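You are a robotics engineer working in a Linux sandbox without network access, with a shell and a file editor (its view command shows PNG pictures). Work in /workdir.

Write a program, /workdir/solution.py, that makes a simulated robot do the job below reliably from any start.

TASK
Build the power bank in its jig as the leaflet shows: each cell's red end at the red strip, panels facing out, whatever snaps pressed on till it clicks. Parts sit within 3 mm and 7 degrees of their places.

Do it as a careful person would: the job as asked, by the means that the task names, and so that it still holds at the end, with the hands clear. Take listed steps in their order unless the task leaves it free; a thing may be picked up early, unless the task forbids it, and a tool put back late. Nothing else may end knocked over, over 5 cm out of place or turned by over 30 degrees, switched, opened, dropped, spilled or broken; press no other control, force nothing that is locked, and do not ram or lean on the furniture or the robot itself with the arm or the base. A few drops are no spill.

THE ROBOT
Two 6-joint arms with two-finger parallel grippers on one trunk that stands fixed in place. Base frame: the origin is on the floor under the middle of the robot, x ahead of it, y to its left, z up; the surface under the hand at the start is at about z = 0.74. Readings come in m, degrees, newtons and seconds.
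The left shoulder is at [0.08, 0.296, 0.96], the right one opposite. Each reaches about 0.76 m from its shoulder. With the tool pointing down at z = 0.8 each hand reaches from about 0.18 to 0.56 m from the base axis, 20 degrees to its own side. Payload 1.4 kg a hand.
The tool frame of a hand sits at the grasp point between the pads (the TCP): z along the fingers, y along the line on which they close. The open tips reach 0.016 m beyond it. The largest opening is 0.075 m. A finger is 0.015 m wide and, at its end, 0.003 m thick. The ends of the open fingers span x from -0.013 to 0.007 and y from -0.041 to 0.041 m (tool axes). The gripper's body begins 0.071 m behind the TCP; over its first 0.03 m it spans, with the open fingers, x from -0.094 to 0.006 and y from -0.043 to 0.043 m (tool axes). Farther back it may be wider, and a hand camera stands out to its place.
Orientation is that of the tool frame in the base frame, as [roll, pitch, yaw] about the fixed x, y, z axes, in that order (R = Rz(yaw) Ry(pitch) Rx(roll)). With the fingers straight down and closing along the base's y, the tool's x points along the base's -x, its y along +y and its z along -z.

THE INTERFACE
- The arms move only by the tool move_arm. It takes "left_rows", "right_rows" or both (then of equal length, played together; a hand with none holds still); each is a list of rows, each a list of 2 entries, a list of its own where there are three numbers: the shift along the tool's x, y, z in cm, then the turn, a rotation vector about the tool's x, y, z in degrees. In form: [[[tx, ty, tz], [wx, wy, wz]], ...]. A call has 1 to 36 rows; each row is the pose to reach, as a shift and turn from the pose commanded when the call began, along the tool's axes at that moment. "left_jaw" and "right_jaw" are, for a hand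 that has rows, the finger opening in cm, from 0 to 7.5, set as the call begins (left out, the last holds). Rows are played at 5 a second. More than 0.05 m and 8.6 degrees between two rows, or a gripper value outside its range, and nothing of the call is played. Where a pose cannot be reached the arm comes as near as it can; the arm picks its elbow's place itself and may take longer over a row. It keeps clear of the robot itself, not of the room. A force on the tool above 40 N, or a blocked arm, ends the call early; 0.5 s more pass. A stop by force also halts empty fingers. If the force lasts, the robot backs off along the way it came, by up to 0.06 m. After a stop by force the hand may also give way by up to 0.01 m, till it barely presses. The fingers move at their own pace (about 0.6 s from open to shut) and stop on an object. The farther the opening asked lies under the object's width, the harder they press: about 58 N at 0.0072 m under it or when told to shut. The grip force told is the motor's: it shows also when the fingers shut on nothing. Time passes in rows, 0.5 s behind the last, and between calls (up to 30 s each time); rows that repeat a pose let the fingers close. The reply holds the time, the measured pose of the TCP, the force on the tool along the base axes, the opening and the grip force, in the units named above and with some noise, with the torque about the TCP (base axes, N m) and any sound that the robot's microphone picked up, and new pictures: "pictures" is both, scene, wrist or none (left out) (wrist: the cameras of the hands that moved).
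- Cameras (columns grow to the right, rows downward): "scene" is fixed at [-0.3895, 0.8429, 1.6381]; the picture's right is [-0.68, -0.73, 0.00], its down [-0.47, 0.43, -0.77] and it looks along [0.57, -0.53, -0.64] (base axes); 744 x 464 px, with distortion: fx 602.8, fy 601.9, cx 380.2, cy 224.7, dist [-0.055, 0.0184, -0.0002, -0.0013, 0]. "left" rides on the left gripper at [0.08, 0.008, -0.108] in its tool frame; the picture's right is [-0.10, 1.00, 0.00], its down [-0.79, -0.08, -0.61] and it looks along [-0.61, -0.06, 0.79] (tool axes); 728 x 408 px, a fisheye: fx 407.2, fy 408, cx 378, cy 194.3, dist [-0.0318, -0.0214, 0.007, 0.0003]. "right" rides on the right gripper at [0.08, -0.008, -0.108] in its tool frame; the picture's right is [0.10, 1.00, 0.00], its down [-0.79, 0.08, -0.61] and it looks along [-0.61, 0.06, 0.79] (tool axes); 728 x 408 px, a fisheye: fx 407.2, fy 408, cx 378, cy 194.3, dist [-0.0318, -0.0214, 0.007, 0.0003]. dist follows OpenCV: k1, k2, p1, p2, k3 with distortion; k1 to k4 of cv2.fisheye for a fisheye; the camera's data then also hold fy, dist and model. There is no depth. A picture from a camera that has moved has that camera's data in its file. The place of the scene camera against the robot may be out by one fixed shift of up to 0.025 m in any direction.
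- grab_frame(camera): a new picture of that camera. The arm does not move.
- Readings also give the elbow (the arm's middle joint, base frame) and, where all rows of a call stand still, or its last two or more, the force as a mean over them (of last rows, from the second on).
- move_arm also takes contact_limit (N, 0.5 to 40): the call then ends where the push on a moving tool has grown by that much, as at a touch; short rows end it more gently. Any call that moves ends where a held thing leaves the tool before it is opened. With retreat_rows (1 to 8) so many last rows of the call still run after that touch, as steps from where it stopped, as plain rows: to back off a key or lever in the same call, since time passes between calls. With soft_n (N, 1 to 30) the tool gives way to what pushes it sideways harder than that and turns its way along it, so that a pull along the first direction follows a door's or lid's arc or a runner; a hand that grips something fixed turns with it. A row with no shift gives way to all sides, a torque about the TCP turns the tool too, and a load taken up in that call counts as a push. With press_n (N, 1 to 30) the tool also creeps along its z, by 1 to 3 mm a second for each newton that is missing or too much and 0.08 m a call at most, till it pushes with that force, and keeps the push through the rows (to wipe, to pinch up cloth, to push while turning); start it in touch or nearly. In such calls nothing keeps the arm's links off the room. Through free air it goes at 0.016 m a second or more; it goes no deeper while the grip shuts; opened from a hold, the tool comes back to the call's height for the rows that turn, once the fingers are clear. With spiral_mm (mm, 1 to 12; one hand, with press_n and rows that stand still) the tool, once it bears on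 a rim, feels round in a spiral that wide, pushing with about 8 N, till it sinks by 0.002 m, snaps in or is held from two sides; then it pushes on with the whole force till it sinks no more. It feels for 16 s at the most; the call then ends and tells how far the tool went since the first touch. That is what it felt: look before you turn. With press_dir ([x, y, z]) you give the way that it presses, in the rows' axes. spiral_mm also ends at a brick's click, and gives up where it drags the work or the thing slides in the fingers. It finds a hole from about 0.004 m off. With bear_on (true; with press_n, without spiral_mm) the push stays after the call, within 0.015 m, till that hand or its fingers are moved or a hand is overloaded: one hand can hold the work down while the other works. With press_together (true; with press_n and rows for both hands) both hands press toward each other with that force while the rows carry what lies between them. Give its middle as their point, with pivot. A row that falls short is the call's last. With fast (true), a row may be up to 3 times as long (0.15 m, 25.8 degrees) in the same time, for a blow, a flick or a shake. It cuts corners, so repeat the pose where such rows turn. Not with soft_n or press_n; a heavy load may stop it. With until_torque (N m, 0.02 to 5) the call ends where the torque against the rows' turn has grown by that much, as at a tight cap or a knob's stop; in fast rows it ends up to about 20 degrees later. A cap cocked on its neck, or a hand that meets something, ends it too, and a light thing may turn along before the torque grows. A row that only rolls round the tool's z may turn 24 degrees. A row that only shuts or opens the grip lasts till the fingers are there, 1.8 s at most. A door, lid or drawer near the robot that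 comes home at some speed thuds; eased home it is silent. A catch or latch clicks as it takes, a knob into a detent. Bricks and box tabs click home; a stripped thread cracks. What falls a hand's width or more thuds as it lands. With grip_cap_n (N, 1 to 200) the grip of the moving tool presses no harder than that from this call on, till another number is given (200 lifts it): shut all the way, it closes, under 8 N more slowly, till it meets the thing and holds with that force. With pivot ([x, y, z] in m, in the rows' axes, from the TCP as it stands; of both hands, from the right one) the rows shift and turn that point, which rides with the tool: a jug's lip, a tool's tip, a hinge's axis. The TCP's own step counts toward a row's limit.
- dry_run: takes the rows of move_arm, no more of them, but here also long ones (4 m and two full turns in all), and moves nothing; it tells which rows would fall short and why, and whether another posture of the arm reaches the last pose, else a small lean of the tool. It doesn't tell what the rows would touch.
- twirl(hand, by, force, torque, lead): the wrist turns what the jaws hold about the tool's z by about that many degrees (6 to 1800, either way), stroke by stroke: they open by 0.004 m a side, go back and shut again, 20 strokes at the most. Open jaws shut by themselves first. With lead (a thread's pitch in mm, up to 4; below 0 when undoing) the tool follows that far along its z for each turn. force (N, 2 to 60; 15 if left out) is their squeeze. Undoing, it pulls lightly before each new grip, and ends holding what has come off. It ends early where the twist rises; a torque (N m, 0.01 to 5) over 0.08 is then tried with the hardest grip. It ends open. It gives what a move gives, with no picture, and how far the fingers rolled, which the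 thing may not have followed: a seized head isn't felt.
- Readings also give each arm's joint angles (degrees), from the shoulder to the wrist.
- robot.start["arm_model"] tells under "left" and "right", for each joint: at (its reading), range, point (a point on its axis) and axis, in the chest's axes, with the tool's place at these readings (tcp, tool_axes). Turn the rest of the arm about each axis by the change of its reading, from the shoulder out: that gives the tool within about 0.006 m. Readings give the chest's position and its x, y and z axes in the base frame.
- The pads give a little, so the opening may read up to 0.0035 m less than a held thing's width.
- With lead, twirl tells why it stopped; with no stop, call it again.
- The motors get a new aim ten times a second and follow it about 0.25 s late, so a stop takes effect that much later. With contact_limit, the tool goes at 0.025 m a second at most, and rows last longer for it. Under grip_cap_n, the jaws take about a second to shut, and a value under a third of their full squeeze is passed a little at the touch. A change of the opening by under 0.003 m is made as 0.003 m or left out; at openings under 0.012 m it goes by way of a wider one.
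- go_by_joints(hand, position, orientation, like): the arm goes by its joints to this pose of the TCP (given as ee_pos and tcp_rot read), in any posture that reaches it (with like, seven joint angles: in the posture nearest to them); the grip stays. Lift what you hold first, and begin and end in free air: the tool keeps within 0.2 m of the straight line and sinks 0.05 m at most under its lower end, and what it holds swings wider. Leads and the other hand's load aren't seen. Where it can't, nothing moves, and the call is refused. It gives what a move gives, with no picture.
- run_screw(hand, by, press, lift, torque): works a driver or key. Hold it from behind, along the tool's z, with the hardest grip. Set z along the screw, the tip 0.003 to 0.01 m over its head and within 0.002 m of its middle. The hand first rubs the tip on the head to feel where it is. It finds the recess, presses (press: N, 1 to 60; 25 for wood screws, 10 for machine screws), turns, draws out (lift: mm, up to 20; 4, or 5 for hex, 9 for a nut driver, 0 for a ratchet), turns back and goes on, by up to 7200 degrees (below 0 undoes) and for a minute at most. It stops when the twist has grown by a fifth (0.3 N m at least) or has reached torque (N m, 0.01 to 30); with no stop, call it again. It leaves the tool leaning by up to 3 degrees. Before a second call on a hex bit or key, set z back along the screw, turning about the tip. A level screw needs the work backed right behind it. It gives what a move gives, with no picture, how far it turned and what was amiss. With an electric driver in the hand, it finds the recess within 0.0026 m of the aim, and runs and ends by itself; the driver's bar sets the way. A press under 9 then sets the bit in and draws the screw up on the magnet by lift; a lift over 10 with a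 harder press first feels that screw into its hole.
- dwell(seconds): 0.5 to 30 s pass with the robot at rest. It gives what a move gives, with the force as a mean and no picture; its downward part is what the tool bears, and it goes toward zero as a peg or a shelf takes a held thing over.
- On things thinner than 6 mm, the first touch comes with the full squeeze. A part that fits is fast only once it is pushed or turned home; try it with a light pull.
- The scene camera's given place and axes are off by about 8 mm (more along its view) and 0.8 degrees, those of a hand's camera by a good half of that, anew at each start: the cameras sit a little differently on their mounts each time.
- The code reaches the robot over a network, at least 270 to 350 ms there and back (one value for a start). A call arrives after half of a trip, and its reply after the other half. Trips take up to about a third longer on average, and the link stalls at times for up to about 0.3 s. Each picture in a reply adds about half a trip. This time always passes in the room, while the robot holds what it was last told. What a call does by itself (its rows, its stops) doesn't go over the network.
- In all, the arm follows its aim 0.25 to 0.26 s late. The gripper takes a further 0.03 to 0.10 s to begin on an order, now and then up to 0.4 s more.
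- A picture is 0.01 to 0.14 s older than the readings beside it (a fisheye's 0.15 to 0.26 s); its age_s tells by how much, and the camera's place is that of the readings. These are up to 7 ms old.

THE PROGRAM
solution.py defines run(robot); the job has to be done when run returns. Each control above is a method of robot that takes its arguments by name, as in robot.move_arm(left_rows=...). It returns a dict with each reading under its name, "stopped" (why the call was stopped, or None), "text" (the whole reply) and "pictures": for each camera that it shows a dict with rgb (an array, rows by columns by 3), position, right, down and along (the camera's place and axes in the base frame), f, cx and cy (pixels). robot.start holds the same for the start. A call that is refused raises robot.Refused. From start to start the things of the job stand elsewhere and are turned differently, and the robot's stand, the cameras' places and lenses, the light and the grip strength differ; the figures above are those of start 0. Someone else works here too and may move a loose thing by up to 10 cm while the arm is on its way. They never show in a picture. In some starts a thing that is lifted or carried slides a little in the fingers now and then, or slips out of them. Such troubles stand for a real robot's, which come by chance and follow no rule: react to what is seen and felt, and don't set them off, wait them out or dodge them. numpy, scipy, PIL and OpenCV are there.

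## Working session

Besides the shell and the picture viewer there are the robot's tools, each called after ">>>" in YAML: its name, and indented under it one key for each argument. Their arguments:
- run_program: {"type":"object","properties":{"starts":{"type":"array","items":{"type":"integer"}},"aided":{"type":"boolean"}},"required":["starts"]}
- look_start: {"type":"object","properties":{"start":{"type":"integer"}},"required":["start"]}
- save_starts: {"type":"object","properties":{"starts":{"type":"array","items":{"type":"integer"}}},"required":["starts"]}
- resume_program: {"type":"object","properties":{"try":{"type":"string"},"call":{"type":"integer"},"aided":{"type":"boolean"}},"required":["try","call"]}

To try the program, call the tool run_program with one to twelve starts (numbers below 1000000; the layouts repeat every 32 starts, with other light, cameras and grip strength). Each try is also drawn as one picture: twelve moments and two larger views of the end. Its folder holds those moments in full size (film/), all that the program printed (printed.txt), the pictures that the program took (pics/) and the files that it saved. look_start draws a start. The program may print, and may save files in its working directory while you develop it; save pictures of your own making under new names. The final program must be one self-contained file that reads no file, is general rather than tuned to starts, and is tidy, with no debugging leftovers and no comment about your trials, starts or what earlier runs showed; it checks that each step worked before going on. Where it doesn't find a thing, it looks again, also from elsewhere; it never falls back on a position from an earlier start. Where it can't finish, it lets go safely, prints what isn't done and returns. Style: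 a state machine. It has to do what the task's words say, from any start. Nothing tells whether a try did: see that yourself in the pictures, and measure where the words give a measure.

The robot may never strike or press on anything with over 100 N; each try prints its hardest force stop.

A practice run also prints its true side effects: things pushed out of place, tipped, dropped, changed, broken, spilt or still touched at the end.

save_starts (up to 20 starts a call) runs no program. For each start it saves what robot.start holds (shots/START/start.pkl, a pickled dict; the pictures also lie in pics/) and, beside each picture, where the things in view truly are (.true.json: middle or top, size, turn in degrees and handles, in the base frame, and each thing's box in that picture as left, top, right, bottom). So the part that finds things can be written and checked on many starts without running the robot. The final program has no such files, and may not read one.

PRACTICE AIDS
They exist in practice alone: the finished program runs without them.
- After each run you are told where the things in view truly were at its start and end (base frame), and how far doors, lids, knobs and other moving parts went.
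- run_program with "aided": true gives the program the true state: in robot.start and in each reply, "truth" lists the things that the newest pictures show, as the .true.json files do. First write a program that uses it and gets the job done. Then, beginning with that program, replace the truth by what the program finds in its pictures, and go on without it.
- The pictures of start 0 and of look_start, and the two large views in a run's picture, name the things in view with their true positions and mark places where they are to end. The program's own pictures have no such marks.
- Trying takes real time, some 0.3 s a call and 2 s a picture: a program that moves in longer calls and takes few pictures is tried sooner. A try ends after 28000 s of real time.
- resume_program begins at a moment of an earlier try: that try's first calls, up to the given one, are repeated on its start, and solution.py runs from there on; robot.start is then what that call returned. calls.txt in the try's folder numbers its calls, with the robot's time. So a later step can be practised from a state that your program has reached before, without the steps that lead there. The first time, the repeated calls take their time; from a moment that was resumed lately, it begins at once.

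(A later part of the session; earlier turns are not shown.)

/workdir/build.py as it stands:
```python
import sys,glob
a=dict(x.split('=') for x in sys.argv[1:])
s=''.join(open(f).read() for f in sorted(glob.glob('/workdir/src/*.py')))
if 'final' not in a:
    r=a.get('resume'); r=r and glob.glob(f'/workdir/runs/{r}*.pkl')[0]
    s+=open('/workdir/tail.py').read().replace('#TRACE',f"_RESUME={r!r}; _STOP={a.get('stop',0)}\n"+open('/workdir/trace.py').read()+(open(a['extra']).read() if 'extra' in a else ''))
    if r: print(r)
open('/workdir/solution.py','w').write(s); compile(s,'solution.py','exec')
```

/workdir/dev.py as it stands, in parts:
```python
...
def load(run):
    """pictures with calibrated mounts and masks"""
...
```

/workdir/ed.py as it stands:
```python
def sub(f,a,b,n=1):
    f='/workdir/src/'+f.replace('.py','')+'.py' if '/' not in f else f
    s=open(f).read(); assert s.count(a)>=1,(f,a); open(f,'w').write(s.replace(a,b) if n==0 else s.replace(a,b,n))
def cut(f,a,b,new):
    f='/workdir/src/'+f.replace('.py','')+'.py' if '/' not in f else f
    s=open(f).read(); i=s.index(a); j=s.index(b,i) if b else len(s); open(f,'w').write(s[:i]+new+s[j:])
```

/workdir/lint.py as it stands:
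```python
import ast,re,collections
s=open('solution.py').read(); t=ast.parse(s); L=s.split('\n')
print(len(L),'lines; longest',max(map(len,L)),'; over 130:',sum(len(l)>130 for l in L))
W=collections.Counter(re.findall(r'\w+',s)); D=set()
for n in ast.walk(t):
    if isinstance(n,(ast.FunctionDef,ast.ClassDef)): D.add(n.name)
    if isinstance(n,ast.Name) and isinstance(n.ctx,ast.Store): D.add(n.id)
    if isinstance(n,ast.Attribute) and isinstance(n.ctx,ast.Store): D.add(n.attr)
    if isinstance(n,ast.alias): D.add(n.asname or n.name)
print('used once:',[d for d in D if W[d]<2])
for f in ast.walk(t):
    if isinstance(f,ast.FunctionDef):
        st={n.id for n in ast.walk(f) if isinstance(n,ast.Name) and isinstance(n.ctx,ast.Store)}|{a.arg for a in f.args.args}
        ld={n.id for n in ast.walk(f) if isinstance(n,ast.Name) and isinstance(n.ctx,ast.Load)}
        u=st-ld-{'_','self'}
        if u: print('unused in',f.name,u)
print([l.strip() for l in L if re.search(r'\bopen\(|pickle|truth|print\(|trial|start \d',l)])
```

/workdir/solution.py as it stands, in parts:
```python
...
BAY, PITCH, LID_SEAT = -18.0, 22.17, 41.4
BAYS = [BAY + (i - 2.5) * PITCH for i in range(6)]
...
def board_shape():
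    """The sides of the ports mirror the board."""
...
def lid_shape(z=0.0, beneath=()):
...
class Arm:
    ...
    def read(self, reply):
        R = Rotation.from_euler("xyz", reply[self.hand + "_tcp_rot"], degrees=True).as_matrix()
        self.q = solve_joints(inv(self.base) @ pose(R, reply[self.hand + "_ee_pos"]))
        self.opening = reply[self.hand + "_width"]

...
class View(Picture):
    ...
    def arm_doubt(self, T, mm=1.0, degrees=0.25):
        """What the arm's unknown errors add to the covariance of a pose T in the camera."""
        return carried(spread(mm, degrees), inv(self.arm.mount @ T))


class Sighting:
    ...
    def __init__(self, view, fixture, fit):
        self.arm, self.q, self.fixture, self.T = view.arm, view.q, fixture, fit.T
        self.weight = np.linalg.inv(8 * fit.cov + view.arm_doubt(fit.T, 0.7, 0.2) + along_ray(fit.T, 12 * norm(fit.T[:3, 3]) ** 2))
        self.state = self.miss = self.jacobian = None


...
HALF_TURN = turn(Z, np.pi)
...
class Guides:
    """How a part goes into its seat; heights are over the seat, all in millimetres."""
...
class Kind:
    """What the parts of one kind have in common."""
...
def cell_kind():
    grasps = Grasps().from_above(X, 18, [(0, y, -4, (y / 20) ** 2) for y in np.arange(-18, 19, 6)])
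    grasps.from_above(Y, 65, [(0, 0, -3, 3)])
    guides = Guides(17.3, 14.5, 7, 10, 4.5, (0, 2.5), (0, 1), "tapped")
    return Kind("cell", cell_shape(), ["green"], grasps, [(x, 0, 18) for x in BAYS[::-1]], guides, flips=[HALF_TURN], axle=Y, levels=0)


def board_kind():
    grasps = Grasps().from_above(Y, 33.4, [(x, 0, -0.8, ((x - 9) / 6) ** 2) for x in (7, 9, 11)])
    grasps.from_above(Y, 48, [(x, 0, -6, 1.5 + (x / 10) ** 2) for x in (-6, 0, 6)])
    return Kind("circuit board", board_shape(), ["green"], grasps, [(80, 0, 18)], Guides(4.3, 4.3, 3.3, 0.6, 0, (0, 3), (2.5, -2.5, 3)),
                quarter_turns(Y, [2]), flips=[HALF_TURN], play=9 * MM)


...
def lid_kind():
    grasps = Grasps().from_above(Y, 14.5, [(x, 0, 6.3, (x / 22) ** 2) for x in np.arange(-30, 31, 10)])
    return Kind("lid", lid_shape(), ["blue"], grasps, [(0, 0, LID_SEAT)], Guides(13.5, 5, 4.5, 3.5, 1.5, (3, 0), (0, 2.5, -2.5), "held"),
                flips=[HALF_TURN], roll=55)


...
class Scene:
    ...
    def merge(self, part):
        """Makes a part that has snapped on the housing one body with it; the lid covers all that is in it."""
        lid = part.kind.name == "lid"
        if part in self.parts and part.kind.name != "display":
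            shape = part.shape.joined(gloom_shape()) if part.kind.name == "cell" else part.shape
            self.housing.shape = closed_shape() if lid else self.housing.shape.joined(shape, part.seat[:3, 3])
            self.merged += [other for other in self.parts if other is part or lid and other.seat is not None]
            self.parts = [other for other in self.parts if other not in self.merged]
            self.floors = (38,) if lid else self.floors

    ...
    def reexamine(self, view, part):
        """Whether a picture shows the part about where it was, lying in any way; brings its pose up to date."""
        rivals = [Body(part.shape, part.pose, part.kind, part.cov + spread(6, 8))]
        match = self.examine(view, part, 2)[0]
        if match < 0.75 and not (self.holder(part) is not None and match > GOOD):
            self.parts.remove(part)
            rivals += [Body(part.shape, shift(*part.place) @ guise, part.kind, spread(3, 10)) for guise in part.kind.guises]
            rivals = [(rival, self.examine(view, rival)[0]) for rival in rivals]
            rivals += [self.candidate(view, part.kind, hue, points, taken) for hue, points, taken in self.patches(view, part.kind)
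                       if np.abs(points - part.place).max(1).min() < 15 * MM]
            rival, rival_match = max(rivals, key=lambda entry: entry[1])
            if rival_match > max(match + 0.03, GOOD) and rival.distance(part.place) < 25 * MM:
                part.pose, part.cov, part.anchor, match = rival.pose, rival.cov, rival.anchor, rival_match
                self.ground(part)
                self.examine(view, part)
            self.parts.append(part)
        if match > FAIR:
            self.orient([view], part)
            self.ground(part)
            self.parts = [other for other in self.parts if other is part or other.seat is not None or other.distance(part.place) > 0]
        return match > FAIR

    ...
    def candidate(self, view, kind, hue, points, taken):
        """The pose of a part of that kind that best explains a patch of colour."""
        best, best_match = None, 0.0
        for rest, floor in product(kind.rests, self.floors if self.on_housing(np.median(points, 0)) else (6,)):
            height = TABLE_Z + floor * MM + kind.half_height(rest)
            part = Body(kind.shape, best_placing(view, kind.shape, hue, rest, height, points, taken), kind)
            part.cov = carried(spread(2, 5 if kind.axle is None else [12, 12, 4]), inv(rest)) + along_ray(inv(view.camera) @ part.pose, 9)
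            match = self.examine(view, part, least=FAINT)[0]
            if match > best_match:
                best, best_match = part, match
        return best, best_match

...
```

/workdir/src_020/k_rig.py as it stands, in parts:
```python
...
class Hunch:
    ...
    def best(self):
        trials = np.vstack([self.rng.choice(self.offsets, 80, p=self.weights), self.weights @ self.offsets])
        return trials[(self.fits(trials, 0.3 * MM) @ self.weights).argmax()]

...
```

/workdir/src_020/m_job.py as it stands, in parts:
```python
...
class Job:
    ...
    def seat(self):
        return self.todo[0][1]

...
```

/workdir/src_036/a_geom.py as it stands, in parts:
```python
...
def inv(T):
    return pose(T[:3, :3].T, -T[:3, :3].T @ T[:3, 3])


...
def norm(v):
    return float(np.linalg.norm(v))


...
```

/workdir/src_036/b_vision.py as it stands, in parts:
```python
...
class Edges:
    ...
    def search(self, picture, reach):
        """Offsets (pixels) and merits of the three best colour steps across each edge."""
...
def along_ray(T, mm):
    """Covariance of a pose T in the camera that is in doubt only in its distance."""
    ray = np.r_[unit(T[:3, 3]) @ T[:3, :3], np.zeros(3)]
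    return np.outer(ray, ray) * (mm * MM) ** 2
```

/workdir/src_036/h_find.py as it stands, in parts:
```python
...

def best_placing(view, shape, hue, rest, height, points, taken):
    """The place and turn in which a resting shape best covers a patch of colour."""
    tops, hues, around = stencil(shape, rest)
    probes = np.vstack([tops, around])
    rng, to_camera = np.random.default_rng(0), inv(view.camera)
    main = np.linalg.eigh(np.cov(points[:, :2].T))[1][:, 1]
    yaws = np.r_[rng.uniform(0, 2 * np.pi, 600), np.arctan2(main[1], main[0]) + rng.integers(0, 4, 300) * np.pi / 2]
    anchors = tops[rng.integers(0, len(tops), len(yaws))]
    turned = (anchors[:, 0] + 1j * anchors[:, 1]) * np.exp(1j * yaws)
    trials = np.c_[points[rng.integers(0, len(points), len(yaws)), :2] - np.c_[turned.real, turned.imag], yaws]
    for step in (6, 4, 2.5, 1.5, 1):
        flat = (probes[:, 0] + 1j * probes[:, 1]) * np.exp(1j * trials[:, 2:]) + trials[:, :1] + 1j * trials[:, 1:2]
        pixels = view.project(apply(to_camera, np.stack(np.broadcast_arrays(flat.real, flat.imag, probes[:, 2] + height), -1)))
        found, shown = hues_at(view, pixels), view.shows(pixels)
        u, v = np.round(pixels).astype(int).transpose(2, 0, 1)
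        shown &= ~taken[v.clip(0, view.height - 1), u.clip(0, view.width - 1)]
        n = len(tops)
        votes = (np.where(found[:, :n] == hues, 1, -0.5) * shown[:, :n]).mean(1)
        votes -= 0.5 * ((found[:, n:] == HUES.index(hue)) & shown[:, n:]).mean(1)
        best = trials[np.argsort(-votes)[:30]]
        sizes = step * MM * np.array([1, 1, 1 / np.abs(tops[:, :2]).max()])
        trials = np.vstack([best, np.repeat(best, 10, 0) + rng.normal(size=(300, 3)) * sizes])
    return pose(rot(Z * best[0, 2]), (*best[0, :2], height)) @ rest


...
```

```bash
cd /workdir && cat > e1.py <<'E'
from ed import *
import re
sub('f_arm','''        self.weight = np.linalg.inv(8 * fit.cov + view.arm_doubt(fit.T, 0.7, 0.2) + along_ray(fit.T, 12 * norm(fit.T[:3, 3]) ** 2))
''','''        doubt = view.arm_doubt(fit.T, 0.7, 0.2) + along_ray(fit.T, 12 * norm(fit.T[:3, 3]) ** 2)
        self.weight = np.linalg.inv(8 * fit.cov + doubt)
''')
sub('g_parts','''[(x, 0, 18) for x in BAYS[::-1]], guides, flips''','''[(x, 0, 18) for x in BAYS[::-1]], guides,
                flips''')
sub('g_parts','''    return Kind("circuit board", board_shape(), ["green"], grasps, [(80, 0, 18)], Guides(4.3, 4.3, 3.3, 0.6, 0, (0, 3), (2.5, -2.5, 3)),
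''','''    guides = Guides(4.3, 4.3, 3.3, 0.6, 0, (0, 3), (2.5, -2.5, 3))
    return Kind("circuit board", board_shape(), ["green"], grasps, [(80, 0, 18)], guides,
''')
sub('g_parts','''    return Kind("lid", lid_shape(), ["blue"], grasps, [(0, 0, LID_SEAT)], Guides(13.5, 5, 4.5, 3.5, 1.5, (3, 0), (0, 2.5, -2.5), "held"),
                flips=[HALF_TURN], roll=55)
''','''    guides = Guides(13.5, 5, 4.5, 3.5, 1.5, (3, 0), (0, 2.5, -2.5), "held")
    return Kind("lid", lid_shape(), ["blue"], grasps, [(0, 0, LID_SEAT)], guides, flips=[HALF_TURN], roll=55)
''')
sub('i_scene','''for other in self.parts if other is part or other.seat is not None or''','''for other in self.parts
                          if other is part or other.seat is not None or''')
sub('i_scene','''inv(rest)) + along_ray(inv(view.camera) @ part.pose, 9)
''','''inv(rest))
            part.cov += along_ray(inv(view.camera) @ part.pose, 9)
''')
for f,new in (('src/b_vision.py','option'),('src/h_find.py','placing')):
    s=open(f).read(); assert not re.search(r'\b'+new+r's?\b',s.replace('best_placing','')),f
    open(f,'w').write(re.sub(r'\btrial(s?)\b',new+r'\1',s))
s=open('src/a_geom.py').read()
open('src/a_geom.py','w').write('''"""Builds the power bank in its jig.

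The hands' cameras find each thing by its colours and fit a model of it to the picture. The same fits show how far the
soft arms lie off their readings. Each part is then picked, rubbed into its guides under a light load, and pressed till
it clicks or looked at in its seat. `Job`, at the end of the file, is the state machine.
"""

'''+s)
E
python3 e1.py && python3 build.py final=1 && python3 lint.py && rm -rf src_037 && cp -r src src_037 && cp solution.py final_037.py
```

```text
2620 lines; longest 130 ; over 130: 0
used once: []
['print("Not done: " + ", ".join(left) if left else "The power bank is built.")']
```

>>> run_program:
  starts: [1000,1001,1002,1003,1004,1005,1006,1007,1008,1009,1010,1011]

```text
start 1000: the program ran to its end; ended at 1153 s after 564 calls; force stops 0; side effects: none; picture: runs/037_start1000/film.png
truly, at the start (base frame, m): black contact strip middle [0.558, 0.403, 0.757], turned -101.0 degrees; red contact strip middle [0.603, 0.394, 0.757], turned -101.0 degrees; white lamp panel middle [0.492, -0.066, 0.76], turned -89.0 degrees; orange port panel middle [0.493, -0.116, 0.76], turned -89.0 degrees; green circuit board middle [0.494, -0.181, 0.761], turned -89.0 degrees; green cell middle [0.56, 0.575, 0.753], turned 14.0 degrees; green cell middle [0.334, 0.42, 0.749], turned 42.0 degrees; green cell middle [0.466, 0.454, 0.76], turned -128.0 degrees; green cell middle [0.481, 0.394, 0.758], turned -101.0 degrees; green cell middle [0.222, 0.274, 0.749], turned 53.0 degrees; green cell middle [0.35, 0.298, 0.749], turned -67.0 degrees; charge display middle [0.436, -0.428, 0.747], turned -42.0 degrees; yellow cell bar middle [0.569, -0.185, 0.758], turned -89.0 degrees; yellow cell bar middle [0.617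, -0.184, 0.758], turned -89.0 degrees; power bank lid middle [0.593, 0.112, 0.762], turned -96.0 degrees; red lamp button middle [0.39, -0.114, 0.745], turned 158.0 degrees
truly, at the end (base frame, m): orange port panel middle [0.422, -0.014, 0.761], turned -90.0 degrees; power bank lid middle [0.422, 0.089, 0.782], turned -90.0 degrees; red lamp button middle [0.422, 0.167, 0.783], turned -11.0 degrees; cell board middle [0.538, 0.407, 0.747], turned -101.0 degrees
The power bank is built.

start 1001: the program ran to its end; ended at 1068 s after 526 calls; force stops 0; side effects: none; picture: runs/037_start1001/film.png
truly, at the start (base frame, m): black contact strip middle [0.668, 0.361, 0.757], turned -93.0 degrees; red contact strip middle [0.714, 0.359, 0.757], turned -93.0 degrees; white lamp panel middle [0.464, -0.121, 0.76], turned -96.0 degrees; orange port panel middle [0.46, -0.171, 0.76], turned -96.0 degrees; green circuit board middle [0.453, -0.235, 0.761], turned -96.0 degrees; green cell middle [0.393, 0.461, 0.749], turned -160.0 degrees; green cell middle [0.618, 0.425, 0.76], turned -29.0 degrees; green cell middle [0.294, 0.346, 0.749], turned -171.0 degrees; green cell middle [0.593, 0.341, 0.758], turned -93.0 degrees; green cell middle [0.522, 0.303, 0.753], turned 73.0 degrees; green cell middle [0.4, 0.222, 0.749], turned -96.0 degrees; charge display middle [0.396, -0.428, 0.747], turned 147.0 degrees; yellow cell bar middle [0.527, -0.248, 0.758], turned -96.0 degrees; yellow cell bar middle [0.575, -0.252, 0.758], turned -96.0 degrees; power bank lid middle [0.678, 0.078, 0.762], turned 105.0 degrees; red lamp button middle [0.658, -0.164, 0.745], turned 139.0 degrees
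truly, at the end (base frame, m): white lamp panel middle [0.521, 0.142, 0.761], turned -90.0 degrees; orange port panel middle [0.521, -0.065, 0.761], turned -90.0 degrees; power bank lid middle [0.521, 0.039, 0.782], turned -90.0 degrees; red lamp button middle [0.521, 0.117, 0.783], turned 158.0 degrees
The power bank is built.

start 1002: the program ran to its end; ended at 1162 s after 568 calls; force stops 0; side effects: none; picture: runs/037_start1002/film.png
truly, at the start (base frame, m): black contact strip middle [0.599, 0.318, 0.757], turned -80.0 degrees; red contact strip middle [0.644, 0.326, 0.757], turned -80.0 degrees; white lamp panel middle [0.501, -0.203, 0.76], turned -89.0 degrees; orange port panel middle [0.502, -0.253, 0.76], turned -89.0 degrees; green circuit board middle [0.504, -0.318, 0.761], turned -89.0 degrees; green cell middle [0.471, 0.419, 0.758], turned -101.0 degrees; green cell middle [0.513, 0.376, 0.758], turned -80.0 degrees; green cell middle [0.359, 0.295, 0.749], turned 29.0 degrees; green cell middle [0.53, 0.281, 0.758], turned -80.0 degrees; green cell middle [0.268, 0.085, 0.749], turned 79.0 degrees; green cell middle [0.587, 0.197, 0.757], turned -156.0 degrees; charge display middle [0.47, -0.401, 0.755], turned 26.0 degrees; yellow cell bar middle [0.579, -0.322, 0.758], turned -89.0 degrees; yellow cell bar middle [0.627, -0.321, 0.758], turned -89.0 degrees; power bank lid middle [0.623, -0.042, 0.762], turned 87.0 degrees; red lamp button middle [0.592, -0.53, 0.745], turned -7.0 degrees
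truly, at the end (base frame, m): white lamp panel middle [0.473, 0.092, 0.762], turned -90.0 degrees; orange port panel middle [0.473, -0.114, 0.761], turned -89.0 degrees; power bank lid middle [0.472, -0.011, 0.782], turned -89.0 degrees; red lamp button middle [0.471, 0.067, 0.785], turned 21.0 degrees; kit board middle [0.558, -0.322, 0.748], turned -89.0 degrees
The power bank is built.

start 1003: the program ran to its end; ended at 1216 s after 579 calls; force stops 2, the hardest at 40 N; side effects: none; picture: runs/037_start1003/film.png
truly, at the start (base frame, m): black contact strip middle [0.596, 0.415, 0.757], turned -71.0 degrees; red contact strip middle [0.64, 0.43, 0.757], turned -71.0 degrees; white lamp panel middle [0.459, -0.1, 0.76], turned -90.0 degrees; orange port panel middle [0.459, -0.15, 0.76], turned -90.0 degrees; green circuit board middle [0.459, -0.215, 0.761], turned -90.0 degrees; green cell middle [0.525, 0.545, 0.756], turned 33.0 degrees; green cell middle [0.503, 0.46, 0.758], turned -71.0 degrees; green cell middle [0.296, 0.38, 0.749], turned 29.0 degrees; green cell middle [0.534, 0.369, 0.758], turned -71.0 degrees; green cell middle [0.549, 0.324, 0.758], turned -71.0 degrees; green cell middle [0.352, 0.19, 0.749], turned 13.0 degrees; charge display middle [0.339, -0.144, 0.747], turned 72.0 degrees; yellow cell bar middle [0.534, -0.22, 0.758], turned -90.0 degrees; yellow cell bar middle [0.582, -0.22, 0.758], turned -90.0 degrees; power bank lid middle [0.641, 0.078, 0.762], turned -103.0 degrees; red lamp button middle [0.713, -0.293, 0.745], turned 173.0 degrees
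truly, at the end (base frame, m): white lamp panel middle [0.473, 0.194, 0.761], turned -90.0 degrees; orange port panel middle [0.473, -0.012, 0.761], turned -90.0 degrees; power bank lid middle [0.473, 0.091, 0.782], turned -90.0 degrees; red lamp button middle [0.472, 0.169, 0.783], turned 179.0 degrees; cell board middle [0.584, 0.411, 0.747], turned -71.0 degrees
The power bank is built.

start 1004: the program ran to its end; ended at 980 s after 483 calls; force stops 0; side effects: none; picture: runs/037_start1004/film.png
truly, at the start (base frame, m): black contact strip middle [0.567, 0.376, 0.757], turned -91.0 degrees; red contact strip middle [0.613, 0.375, 0.757], turned -91.0 degrees; white lamp panel middle [0.468, -0.109, 0.76], turned -82.0 degrees; orange port panel middle [0.475, -0.158, 0.76], turned -82.0 degrees; green circuit board middle [0.485, -0.223, 0.761], turned -82.0 degrees; green cell middle [0.355, 0.515, 0.749], turned -12.0 degrees; green cell middle [0.424, 0.448, 0.753], turned -89.0 degrees; green cell middle [0.485, 0.371, 0.757], turned 180.0 degrees; green cell middle [0.306, 0.344, 0.749], turned 9.0 degrees; green cell middle [0.493, 0.305, 0.758], turned -91.0 degrees; green cell middle [0.551, 0.262, 0.757], turned 100.0 degrees; charge display middle [0.558, -0.341, 0.755], turned -109.0 degrees; yellow cell bar middle [0.56, -0.217, 0.758], turned -82.0 degrees; yellow cell bar middle [0.607, -0.209, 0.758], turned -82.0 degrees; power bank lid middle [0.619, 0.078, 0.762], turned -89.0 degrees; red lamp button middle [0.305, -0.232, 0.745], turned 92.0 degrees
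truly, at the end (base frame, m): white lamp panel middle [0.473, 0.193, 0.761], turned -90.0 degrees; orange port panel middle [0.473, -0.014, 0.761], turned -90.0 degrees; power bank lid middle [0.473, 0.089, 0.782], turned -90.0 degrees; red lamp button middle [0.473, 0.167, 0.783], turned 44.0 degrees; cell board middle [0.547, 0.376, 0.747], turned -91.0 degrees
The power bank is built.

start 1005: the program ran to its end; ended at 1013 s after 529 calls; force stops 0; side effects: none; picture: runs/037_start1005/film.png
truly, at the start (base frame, m): black contact strip middle [0.596, 0.331, 0.757], turned -92.0 degrees; red contact strip middle [0.642, 0.329, 0.757], turned -92.0 degrees; white lamp panel middle [0.38, -0.184, 0.76], turned -85.0 degrees; orange port panel middle [0.384, -0.233, 0.76], turned -85.0 degrees; green circuit board middle [0.39, -0.298, 0.761], turned -85.0 degrees; green cell middle [0.427, 0.509, 0.749], turned 97.0 degrees; green cell middle [0.38, 0.314, 0.749], turned 48.0 degrees; green cell middle [0.523, 0.357, 0.758], turned -92.0 degrees; green cell middle [0.465, 0.29, 0.755], turned 49.0 degrees; green cell middle [0.52, 0.261, 0.758], turned -92.0 degrees; green cell middle [0.568, 0.218, 0.758], turned -75.0 degrees; charge display middle [0.622, -0.358, 0.747], turned -66.0 degrees; yellow cell bar middle [0.465, -0.297, 0.758], turned -85.0 degrees; yellow cell bar middle [0.513, -0.293, 0.758], turned -85.0 degrees; power bank lid middle [0.6, 0.019, 0.762], turned -96.0 degrees; red lamp button middle [0.646, -0.16, 0.745], turned 73.0 degrees
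truly, at the end (base frame, m): black contact strip middle [0.437, 0.009, 0.758], turned -90.0 degrees; red contact strip middle [0.506, 0.009, 0.758], turned 90.0 degrees; white lamp panel middle [0.471, 0.094, 0.761], turned -90.0 degrees; orange port panel middle [0.473, -0.113, 0.761], turned -89.0 degrees; green circuit board middle [0.472, -0.088, 0.758], turned -89.0 degrees; green cell middle [0.471, 0.064, 0.758], turned -90.0 degrees; green cell middle [0.471, 0.042, 0.758], turned -90.0 degrees; green cell middle [0.472, -0.002, 0.758], turned -90.0 degrees; green cell middle [0.472, -0.025, 0.758], turned 90.0 degrees; green cell middle [0.472, -0.047, 0.758], turned -90.0 degrees; green cell middle [0.472, 0.02, 0.758], turned -90.0 degrees; charge display middle [0.472, -0.079, 0.764], turned 90.0 degrees; yellow cell bar middle [0.456, 0.009, 0.77], turned -90.0 degrees; yellow cell bar middle [0.488, 0.009, 0.77], turned -89.0 degrees; power bank lid middle [0.472, -0.009, 0.782], turned -90.0 degrees; red lamp button middle [0.471, 0.069, 0.783], turned 142.0 degrees
The power bank is built.

start 1006: the program ran to its end; ended at 1008 s after 525 calls; force stops 0; side effects: none; picture: runs/037_start1006/film.png
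truly, at the start (base frame, m): black contact strip middle [0.531, 0.4, 0.757], turned -73.0 degrees; red contact strip middle [0.574, 0.414, 0.757], turned -73.0 degrees; white lamp panel middle [0.374, -0.196, 0.76], turned -85.0 degrees; orange port panel middle [0.379, -0.246, 0.76], turned -85.0 degrees; green circuit board middle [0.385, -0.31, 0.761], turned -85.0 degrees; green cell middle [0.47, 0.593, 0.749], turned -124.0 degrees; green cell middle [0.438, 0.447, 0.758], turned -73.0 degrees; green cell middle [0.412, 0.386, 0.757], turned 127.0 degrees; green cell middle [0.198, 0.209, 0.749], turned -148.0 degrees; green cell middle [0.482, 0.309, 0.758], turned -73.0 degrees; green cell middle [0.263, 0.118, 0.749], turned -80.0 degrees; charge display middle [0.58, -0.071, 0.747], turned -70.0 degrees; yellow cell bar middle [0.46, -0.308, 0.758], turned -85.0 degrees; yellow cell bar middle [0.508, -0.304, 0.758], turned -85.0 degrees; power bank lid middle [0.6, 0.092, 0.762], turned -109.0 degrees; red lamp button middle [0.331, -0.032, 0.745], turned -91.0 degrees
truly, at the end (base frame, m): white lamp panel middle [0.423, 0.142, 0.761], turned -90.0 degrees; orange port panel middle [0.423, -0.064, 0.761], turned -90.0 degrees; power bank lid middle [0.422, 0.039, 0.782], turned -90.0 degrees; red lamp button middle [0.423, 0.117, 0.783], turned -157.0 degrees; kit board middle [0.439, -0.312, 0.748], turned -85.0 degrees; cell board middle [0.511, 0.394, 0.747], turned -73.0 degrees
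The power bank is built.

start 1007: the program ran to its end; ended at 1403 s after 704 calls; force stops 0; side effects: none; picture: runs/037_start1007/film.png
truly, at the start (base frame, m): black contact strip middle [0.594, 0.387, 0.757], turned -95.0 degrees; red contact strip middle [0.64, 0.383, 0.757], turned -95.0 degrees; white lamp panel middle [0.471, -0.195, 0.76], turned -88.0 degrees; orange port panel middle [0.473, -0.245, 0.76], turned -88.0 degrees; green circuit board middle [0.475, -0.31, 0.761], turned -88.0 degrees; green cell middle [0.538, 0.551, 0.754], turned 13.0 degrees; green cell middle [0.454, 0.595, 0.749], turned 109.0 degrees; green cell middle [0.523, 0.418, 0.758], turned -95.0 degrees; green cell middle [0.289, 0.295, 0.749], turned -24.0 degrees; green cell middle [0.455, 0.315, 0.754], turned 65.0 degrees; green cell middle [0.44, 0.279, 0.753], turned -79.0 degrees; yellow cell bar middle [0.55, -0.312, 0.758], turned -88.0 degrees; yellow cell bar middle [0.598, -0.311, 0.758], turned -88.0 degrees; power bank lid middle [0.635, 0.082, 0.762], turned -93.0 degrees; red lamp button middle [0.368, -0.008, 0.745], turned 106.0 degrees; kit board middle [0.529, -0.313, 0.748], turned -88.0 degrees
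truly, at the end (base frame, m): white lamp panel middle [0.471, 0.144, 0.761], turned -90.0 degrees; orange port panel middle [0.473, -0.063, 0.761], turned -89.0 degrees; power bank lid middle [0.472, 0.041, 0.782], turned -90.0 degrees; red lamp button middle [0.472, 0.119, 0.783], turned 36.0 degrees; cell board middle [0.574, 0.39, 0.747], turned -95.0 degrees; kit board middle [0.521, -0.306, 0.748], turned -88.0 degrees
The power bank is built.

start 1008: the program ran to its end; ended at 1389 s after 639 calls; force stops 0; side effects: none; picture: runs/037_start1008/film.png
truly, at the start (base frame, m): black contact strip middle [0.534, 0.298, 0.757], turned -88.0 degrees; red contact strip middle [0.58, 0.299, 0.757], turned -88.0 degrees; white lamp panel middle [0.394, -0.198, 0.76], turned -78.0 degrees; orange port panel middle [0.405, -0.247, 0.76], turned -78.0 degrees; green circuit board middle [0.418, -0.31, 0.761], turned -78.0 degrees; green cell middle [0.226, 0.366, 0.749], turned 65.0 degrees; green cell middle [0.458, 0.368, 0.758], turned -88.0 degrees; green cell middle [0.519, 0.302, 0.757], turned -6.0 degrees; green cell middle [0.402, 0.271, 0.754], turned -90.0 degrees; green cell middle [0.486, 0.198, 0.757], turned -107.0 degrees; green cell middle [0.314, 0.162, 0.749], turned -92.0 degrees; charge display middle [0.422, -0.473, 0.747], turned -49.0 degrees; yellow cell bar middle [0.493, -0.3, 0.758], turned -78.0 degrees; yellow cell bar middle [0.54, -0.289, 0.758], turned -78.0 degrees; power bank lid middle [0.578, -0.01, 0.762], turned -82.0 degrees; red lamp button middle [0.228, -0.404, 0.745], turned 31.0 degrees
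truly, at the end (base frame, m): black contact strip middle [0.388, 0.009, 0.758], turned -90.0 degrees; red contact strip middle [0.458, 0.009, 0.758], turned -90.0 degrees; white lamp panel middle [0.423, 0.095, 0.761], turned -90.0 degrees; orange port panel middle [0.423, -0.113, 0.761], turned -90.0 degrees; green circuit board middle [0.423, -0.089, 0.758], turned -90.0 degrees; green cell middle [0.423, 0.064, 0.758], turned -90.0 degrees; green cell middle [0.423, -0.024, 0.758], turned -90.0 degrees; green cell middle [0.423, 0.02, 0.758], turned 90.0 degrees; green cell middle [0.423, -0.002, 0.758], turned -90.0 degrees; green cell middle [0.423, 0.042, 0.758], turned -90.0 degrees; green cell middle [0.423, -0.047, 0.758], turned -90.0 degrees; charge display middle [0.423, -0.08, 0.764], turned -90.0 degrees; yellow cell bar middle [0.407, 0.009, 0.77], turned -90.0 degrees; yellow cell bar middle [0.439, 0.009, 0.77], turned -90.0 degrees; power bank lid middle [0.423, -0.009, 0.782], turned -90.0 degrees; red lamp button middle [0.423, 0.069, 0.783], turned -85.0 degrees
The power bank is built.

start 1009: the program ran to its end; ended at 1270 s after 648 calls; force stops 0; side effects: none; picture: runs/037_start1009/film.png
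truly, at the start (base frame, m): black contact strip middle [0.533, 0.3, 0.757], turned -90.0 degrees; red contact strip middle [0.579, 0.3, 0.757], turned -90.0 degrees; white lamp panel middle [0.472, -0.193, 0.76], turned -90.0 degrees; orange port panel middle [0.472, -0.243, 0.76], turned -90.0 degrees; green circuit board middle [0.472, -0.308, 0.761], turned -90.0 degrees; green cell middle [0.383, 0.512, 0.749], turned 155.0 degrees; green cell middle [0.292, 0.265, 0.749], turned 33.0 degrees; green cell middle [0.449, 0.343, 0.757], turned -89.0 degrees; green cell middle [0.362, 0.322, 0.749], turned -43.0 degrees; green cell middle [0.459, 0.228, 0.758], turned -90.0 degrees; green cell middle [0.446, 0.132, 0.752], turned -119.0 degrees; charge display middle [0.337, -0.338, 0.747], turned -177.0 degrees; yellow cell bar middle [0.547, -0.314, 0.758], turned -90.0 degrees; yellow cell bar middle [0.595, -0.314, 0.758], turned -90.0 degrees; power bank lid middle [0.625, -0.034, 0.762], turned 88.0 degrees; red lamp button middle [0.294, -0.25, 0.745], turned 168.0 degrees
truly, at the end (base frame, m): black contact strip middle [0.438, 0.009, 0.758], turned -90.0 degrees; red contact strip middle [0.508, 0.008, 0.758], turned -90.0 degrees; white lamp panel middle [0.473, 0.094, 0.761], turned -90.0 degrees; orange port panel middle [0.473, -0.113, 0.761], turned -90.0 degrees; green cell middle [0.472, -0.025, 0.758], turned -90.0 degrees; green cell middle [0.472, 0.064, 0.758], turned -90.0 degrees; green cell middle [0.472, 0.02, 0.758], turned -90.0 degrees; green cell middle [0.472, 0.042, 0.758], turned 90.0 degrees; green cell middle [0.472, -0.047, 0.758], turned -90.0 degrees; green cell middle [0.472, -0.003, 0.758], turned -90.0 degrees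; yellow cell bar middle [0.456, 0.008, 0.77], turned -89.0 degrees; yellow cell bar middle [0.488, 0.008, 0.77], turned -90.0 degrees; power bank lid middle [0.472, -0.01, 0.782], turned -90.0 degrees; red lamp button middle [0.472, 0.068, 0.783], turned 109.0 degrees; kit board middle [0.526, -0.314, 0.748], turned -90.0 degrees; cell board middle [0.513, 0.3, 0.747], turned -90.0 degrees
The power bank is built.

start 1010: the program ran to its end; ended at 1091 s after 523 calls; force stops 0; side effects: none; picture: runs/037_start1010/film.png
truly, at the start (base frame, m): black contact strip middle [0.495, 0.296, 0.757], turned -89.0 degrees; red contact strip middle [0.541, 0.297, 0.757], turned -89.0 degrees; white lamp panel middle [0.409, -0.201, 0.76], turned -93.0 degrees; orange port panel middle [0.406, -0.251, 0.76], turned -93.0 degrees; green circuit board middle [0.403, -0.316, 0.761], turned -93.0 degrees; green cell middle [0.34, 0.537, 0.749], turned -152.0 degrees; green cell middle [0.205, 0.276, 0.749], turned -83.0 degrees; green cell middle [0.384, 0.293, 0.757], turned -90.0 degrees; green cell middle [0.39, 0.269, 0.758], turned 91.0 degrees; green cell middle [0.215, 0.134, 0.749], turned -133.0 degrees; green cell middle [0.383, 0.17, 0.757], turned 100.0 degrees; charge display middle [0.593, -0.309, 0.747], turned 149.0 degrees; yellow cell bar middle [0.477, -0.325, 0.758], turned -93.0 degrees; yellow cell bar middle [0.525, -0.327, 0.758], turned -93.0 degrees; power bank lid middle [0.538, 0.01, 0.762], turned -90.0 degrees; red lamp button middle [0.323, -0.359, 0.745], turned -1.0 degrees
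truly, at the end (base frame, m): black contact strip middle [0.387, 0.009, 0.758], turned -90.0 degrees; red contact strip middle [0.457, 0.009, 0.758], turned -90.0 degrees; white lamp panel middle [0.422, 0.094, 0.761], turned -90.0 degrees; orange port panel middle [0.422, -0.113, 0.761], turned -90.0 degrees; green circuit board middle [0.422, -0.088, 0.758], turned -90.0 degrees; green cell middle [0.422, -0.047, 0.758], turned -90.0 degrees; green cell middle [0.421, 0.02, 0.758], turned -90.0 degrees; green cell middle [0.421, 0.042, 0.758], turned -90.0 degrees; green cell middle [0.421, 0.064, 0.758], turned -90.0 degrees; green cell middle [0.422, -0.025, 0.758], turned -90.0 degrees; green cell middle [0.421, -0.003, 0.758], turned -90.0 degrees; charge display middle [0.422, -0.079, 0.764], turned -90.0 degrees; yellow cell bar middle [0.405, 0.008, 0.77], turned -89.0 degrees; yellow cell bar middle [0.437, 0.009, 0.77], turned -90.0 degrees; power bank lid middle [0.422, -0.01, 0.782], turned -90.0 degrees; red lamp button middle [0.421, 0.068, 0.783], turned -144.0 degrees
The power bank is built.

start 1011: the program ran to its end; ended at 1073 s after 552 calls; force stops 0; side effects: none; picture: runs/037_start1011/film.png
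truly, at the start (base frame, m): black contact strip middle [0.566, 0.273, 0.757], turned -97.0 degrees; red contact strip middle [0.612, 0.267, 0.757], turned -97.0 degrees; white lamp panel middle [0.445, -0.207, 0.76], turned -79.0 degrees; orange port panel middle [0.454, -0.256, 0.76], turned -79.0 degrees; green circuit board middle [0.466, -0.32, 0.761], turned -79.0 degrees; green cell middle [0.22, 0.401, 0.749], turned 73.0 degrees; green cell middle [0.502, 0.354, 0.758], turned -97.0 degrees; green cell middle [0.481, 0.306, 0.76], turned 60.0 degrees; green cell middle [0.49, 0.259, 0.758], turned -97.0 degrees; green cell middle [0.484, 0.211, 0.758], turned -97.0 degrees; green cell middle [0.289, 0.15, 0.749], turned 162.0 degrees; charge display middle [0.323, -0.332, 0.747], turned -84.0 degrees; yellow cell bar middle [0.541, -0.311, 0.758], turned -79.0 degrees; yellow cell bar middle [0.588, -0.302, 0.758], turned -79.0 degrees; power bank lid middle [0.595, -0.008, 0.762], turned -110.0 degrees; red lamp button middle [0.275, -0.118, 0.745], turned -80.0 degrees
truly, at the end (base frame, m): white lamp panel middle [0.421, 0.093, 0.761], turned -90.0 degrees; orange port panel middle [0.423, -0.114, 0.761], turned -90.0 degrees; power bank lid middle [0.422, -0.01, 0.782], turned -89.0 degrees; red lamp button middle [0.421, 0.068, 0.783], turned -58.0 degrees; kit board middle [0.52, -0.315, 0.748], turned -79.0 degrees
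The power bank is built.
```

```bash
cd /workdir; ls runs/037_start1005; ls runs/037_start1005/pics | tail -4; ls runs/037_start1005/film | head -20; tail -3 runs/037_start1005/calls.txt | cut -c1-250; cat runs/037_start1005/pics/$(ls runs/037_start1005/pics | grep -v true | grep json | tail -1) | head -c 700; grep -c . runs/037_start1005/calls.txt; grep -i "stop\|snap" runs/037_start1003/calls.txt | cut -c1-200 | head
```

```text
calls.txt
film
film.png
pics
printed.txt
solution.py
561_right.json
561_right.png
574_right.json
574_right.png
00_0s.png
01_37s.png
02_94s.png
03_141s.png
04_199s.png
05_250s.png
06_343s.png
07_427s.png
08_590s.png
09_812s.png
10_902s.png
11_1013s.png
527 1004.1 s move_arm
528 1005.7 s move_arm
529 1013.2 s move_arm
{"position": [0.4222, -0.0193, 0.9085], "right": [-0.9192, 0.3838, -0.0889], "down": [0.1104, 0.4677, 0.877], "along": [0.3782, 0.7962, -0.4723], "f": 407.2, "cx": 378.0, "cy": 194.3, "fy": 408.0, "dist": [-0.0318, -0.0214, 0.007, 0.0003], "model": "fisheye", "age_s": 0.224}529
```

```bash
cd /workdir && cat > inside.py <<'E'
# top views of the housing from a run's own pictures: the late one that shows the cells best
import sys,glob,json,re,cv2,numpy as np
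H={}
for f in glob.glob('runs/03[456]_*/trace.txt'):
    m=re.search(r'overview (\S+) (\S+)',open(f).read()); H[int(re.search(r'start(\d+)',f)[1])%32]=float(m[1])/1e3,float(m[2])/1e3
def ortho(png,c,s=1.9):
    J=json.load(open(png[:-3]+'json')); im=cv2.imread(png)
    u,v=np.meshgrid(np.arange(-128,128,1/s),np.arange(-58,58,1/s)); P=np.stack([c[0]-v/1e3,c[1]-u/1e3,0*u+.767],-1)-J['position']
    Q=P@np.array([J['right'],J['down'],J['along']]).T; r=np.hypot(Q[...,0],Q[...,1]); a=np.arctan2(r,Q[...,2]); k=J['dist']; b=a*(1+a**2*(k[0]+a**2*(k[1]+a**2*(k[2]+a**2*k[3]))))/r
    x=Q[...,0]*b*J['f']+J['cx']; y=Q[...,1]*b*J['fy']+J['cy']; x[a>1.2]=-9
    return cv2.remap(im,x.astype('f4'),y.astype('f4'),cv2.INTER_LINEAR),np.linalg.norm(np.array(J['position'])-[*c,.767])
ims=[]
for d in sorted(sum([glob.glob('runs/'+a) for a in sys.argv[1:]],[])):
    n=int(d.split('start')[1]); best=(-1,)
    F=sorted(f for f in glob.glob(d+'/pics/*.png') if 'scene' not in f)
    for png in F[len(F)//2:]:
        o,r=ortho(png,H[n%32],.5)
        if r>.3: continue
        b,g,R=np.moveaxis(np.log(o.astype(float)+4),-1,0); green=(g-R>.2)&(g-b>.1); red=(R-g>.9)
        cols=lambda m,r0,r1:np.array([m[r0:r1,int(64+(-18+(i-2.5)*22.17)/2)-3:][:,:6].mean() for i in range(6)])
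        yellow=((g-b>1.1)&(R-g<.4))[15:43,20:90].mean(); orange=((g-b>.8)&(R-g>.55))[14:44,110:122].mean()
        sc=np.minimum(cols(green,18,46),.3).min()+np.minimum(cols(red,8,20),.25).min()+min(orange,.1)*2+min(yellow,.2)*.3+.2*(.3-r)
        if sc>best[0]: best=sc,png
    o=ortho(best[1],H[n%32])[0]; cv2.putText(o,f"{n} {best[1].split('/')[-1][:3]}",(3,13),0,.5,(255,255,255),1); ims.append(np.pad(o,((0,3),(0,3),(0,0))))
while len(ims)%3: ims.append(ims[0]*0)
cv2.imwrite('v/a.png',np.vstack([np.hstack(ims[i:i+3]) for i in range(0,len(ims),3)]))
E
python3 inside.py '037_*'
```

```text
(no output)
```

View /workdir/v/a.png

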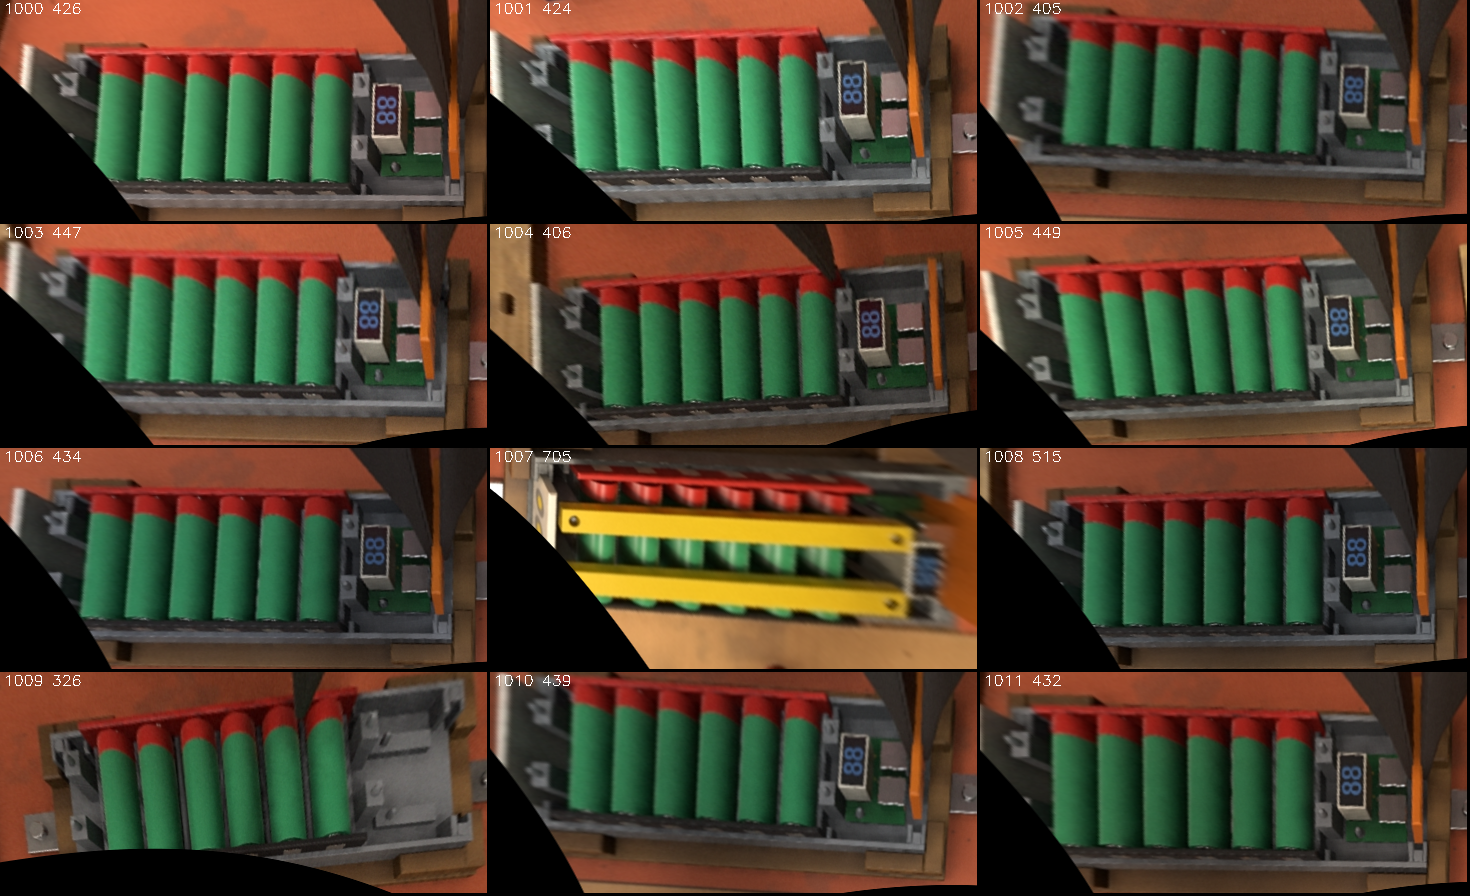

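```bash
cd /workdir && cat > e1.py <<'E'
from ed import *
sub('/workdir/inside.py',"        if sc>best[0]","""        if os.environ.get('BARS'):
            Y=(g-b>1.1)&(R-g<.4); blue=(b-g>.15)[20:38,92:106].mean()
            sc=min(Y[15:28,20:90].mean(),Y[31:44,20:90].mean(),.3)+min(cols(green,18,46).mean(),.05)*2+min(blue,.1)+.3*(.3-r)
        if sc>best[0]""")
sub('/workdir/inside.py',"import sys,","import os,sys,")
E
python3 e1.py; BARS=1 python3 inside.py '037_*'; awk '{print $3,$4,$5,$6,$7,$8,$9}' runs/037_start1003/calls.txt | sort | uniq -c
```

```text
      5 s go_by_joints     
    574 s move_arm     
```

View /workdir/v/a.png

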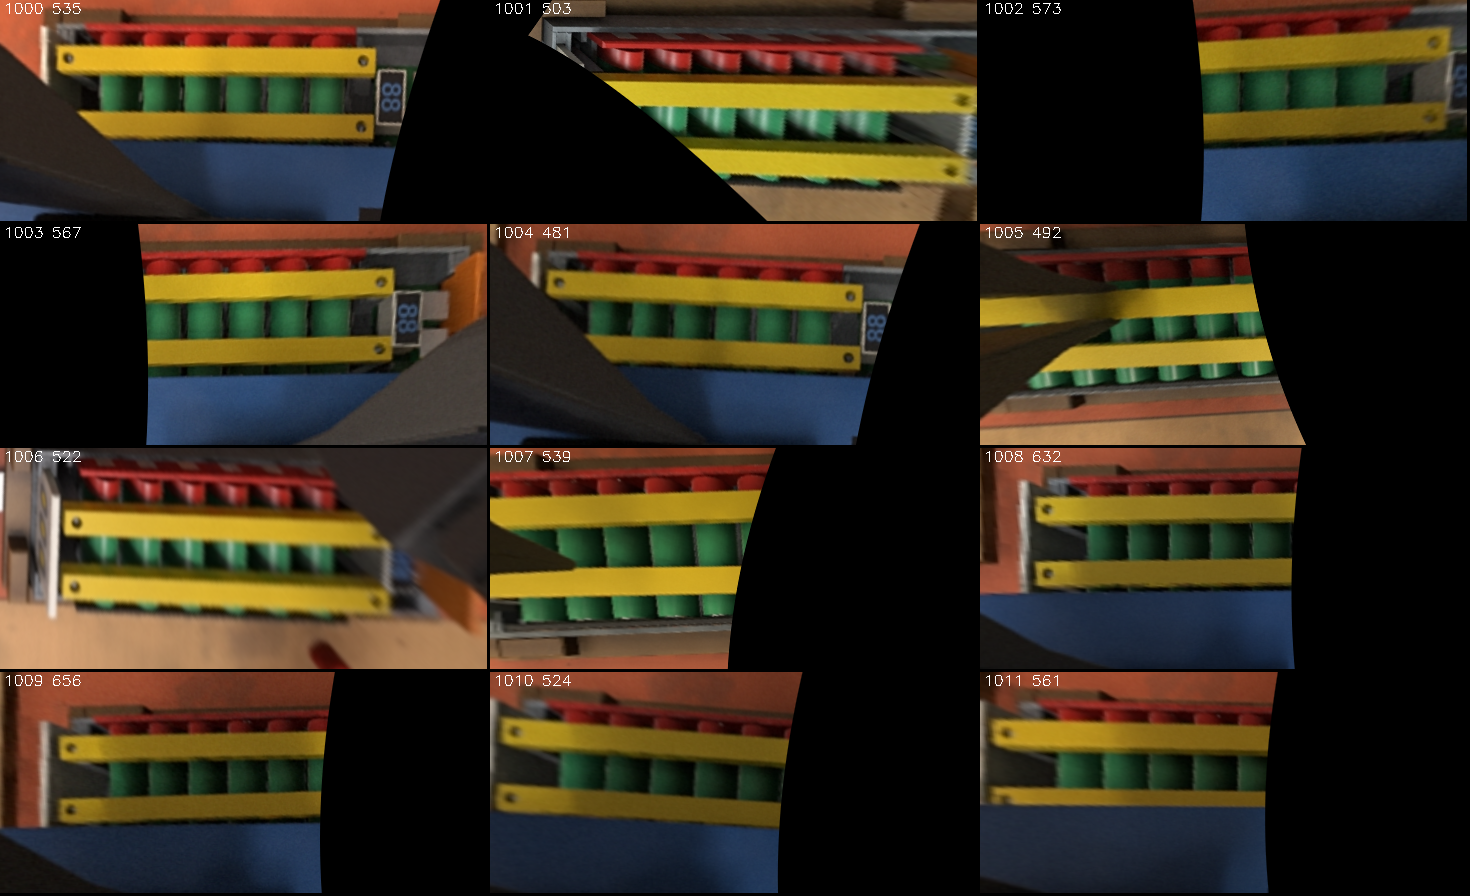

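```bash
cd /workdir && rm -rf runs/034_*/pics runs/034_*/film; python3 build.py
```

```text
(no output)
```

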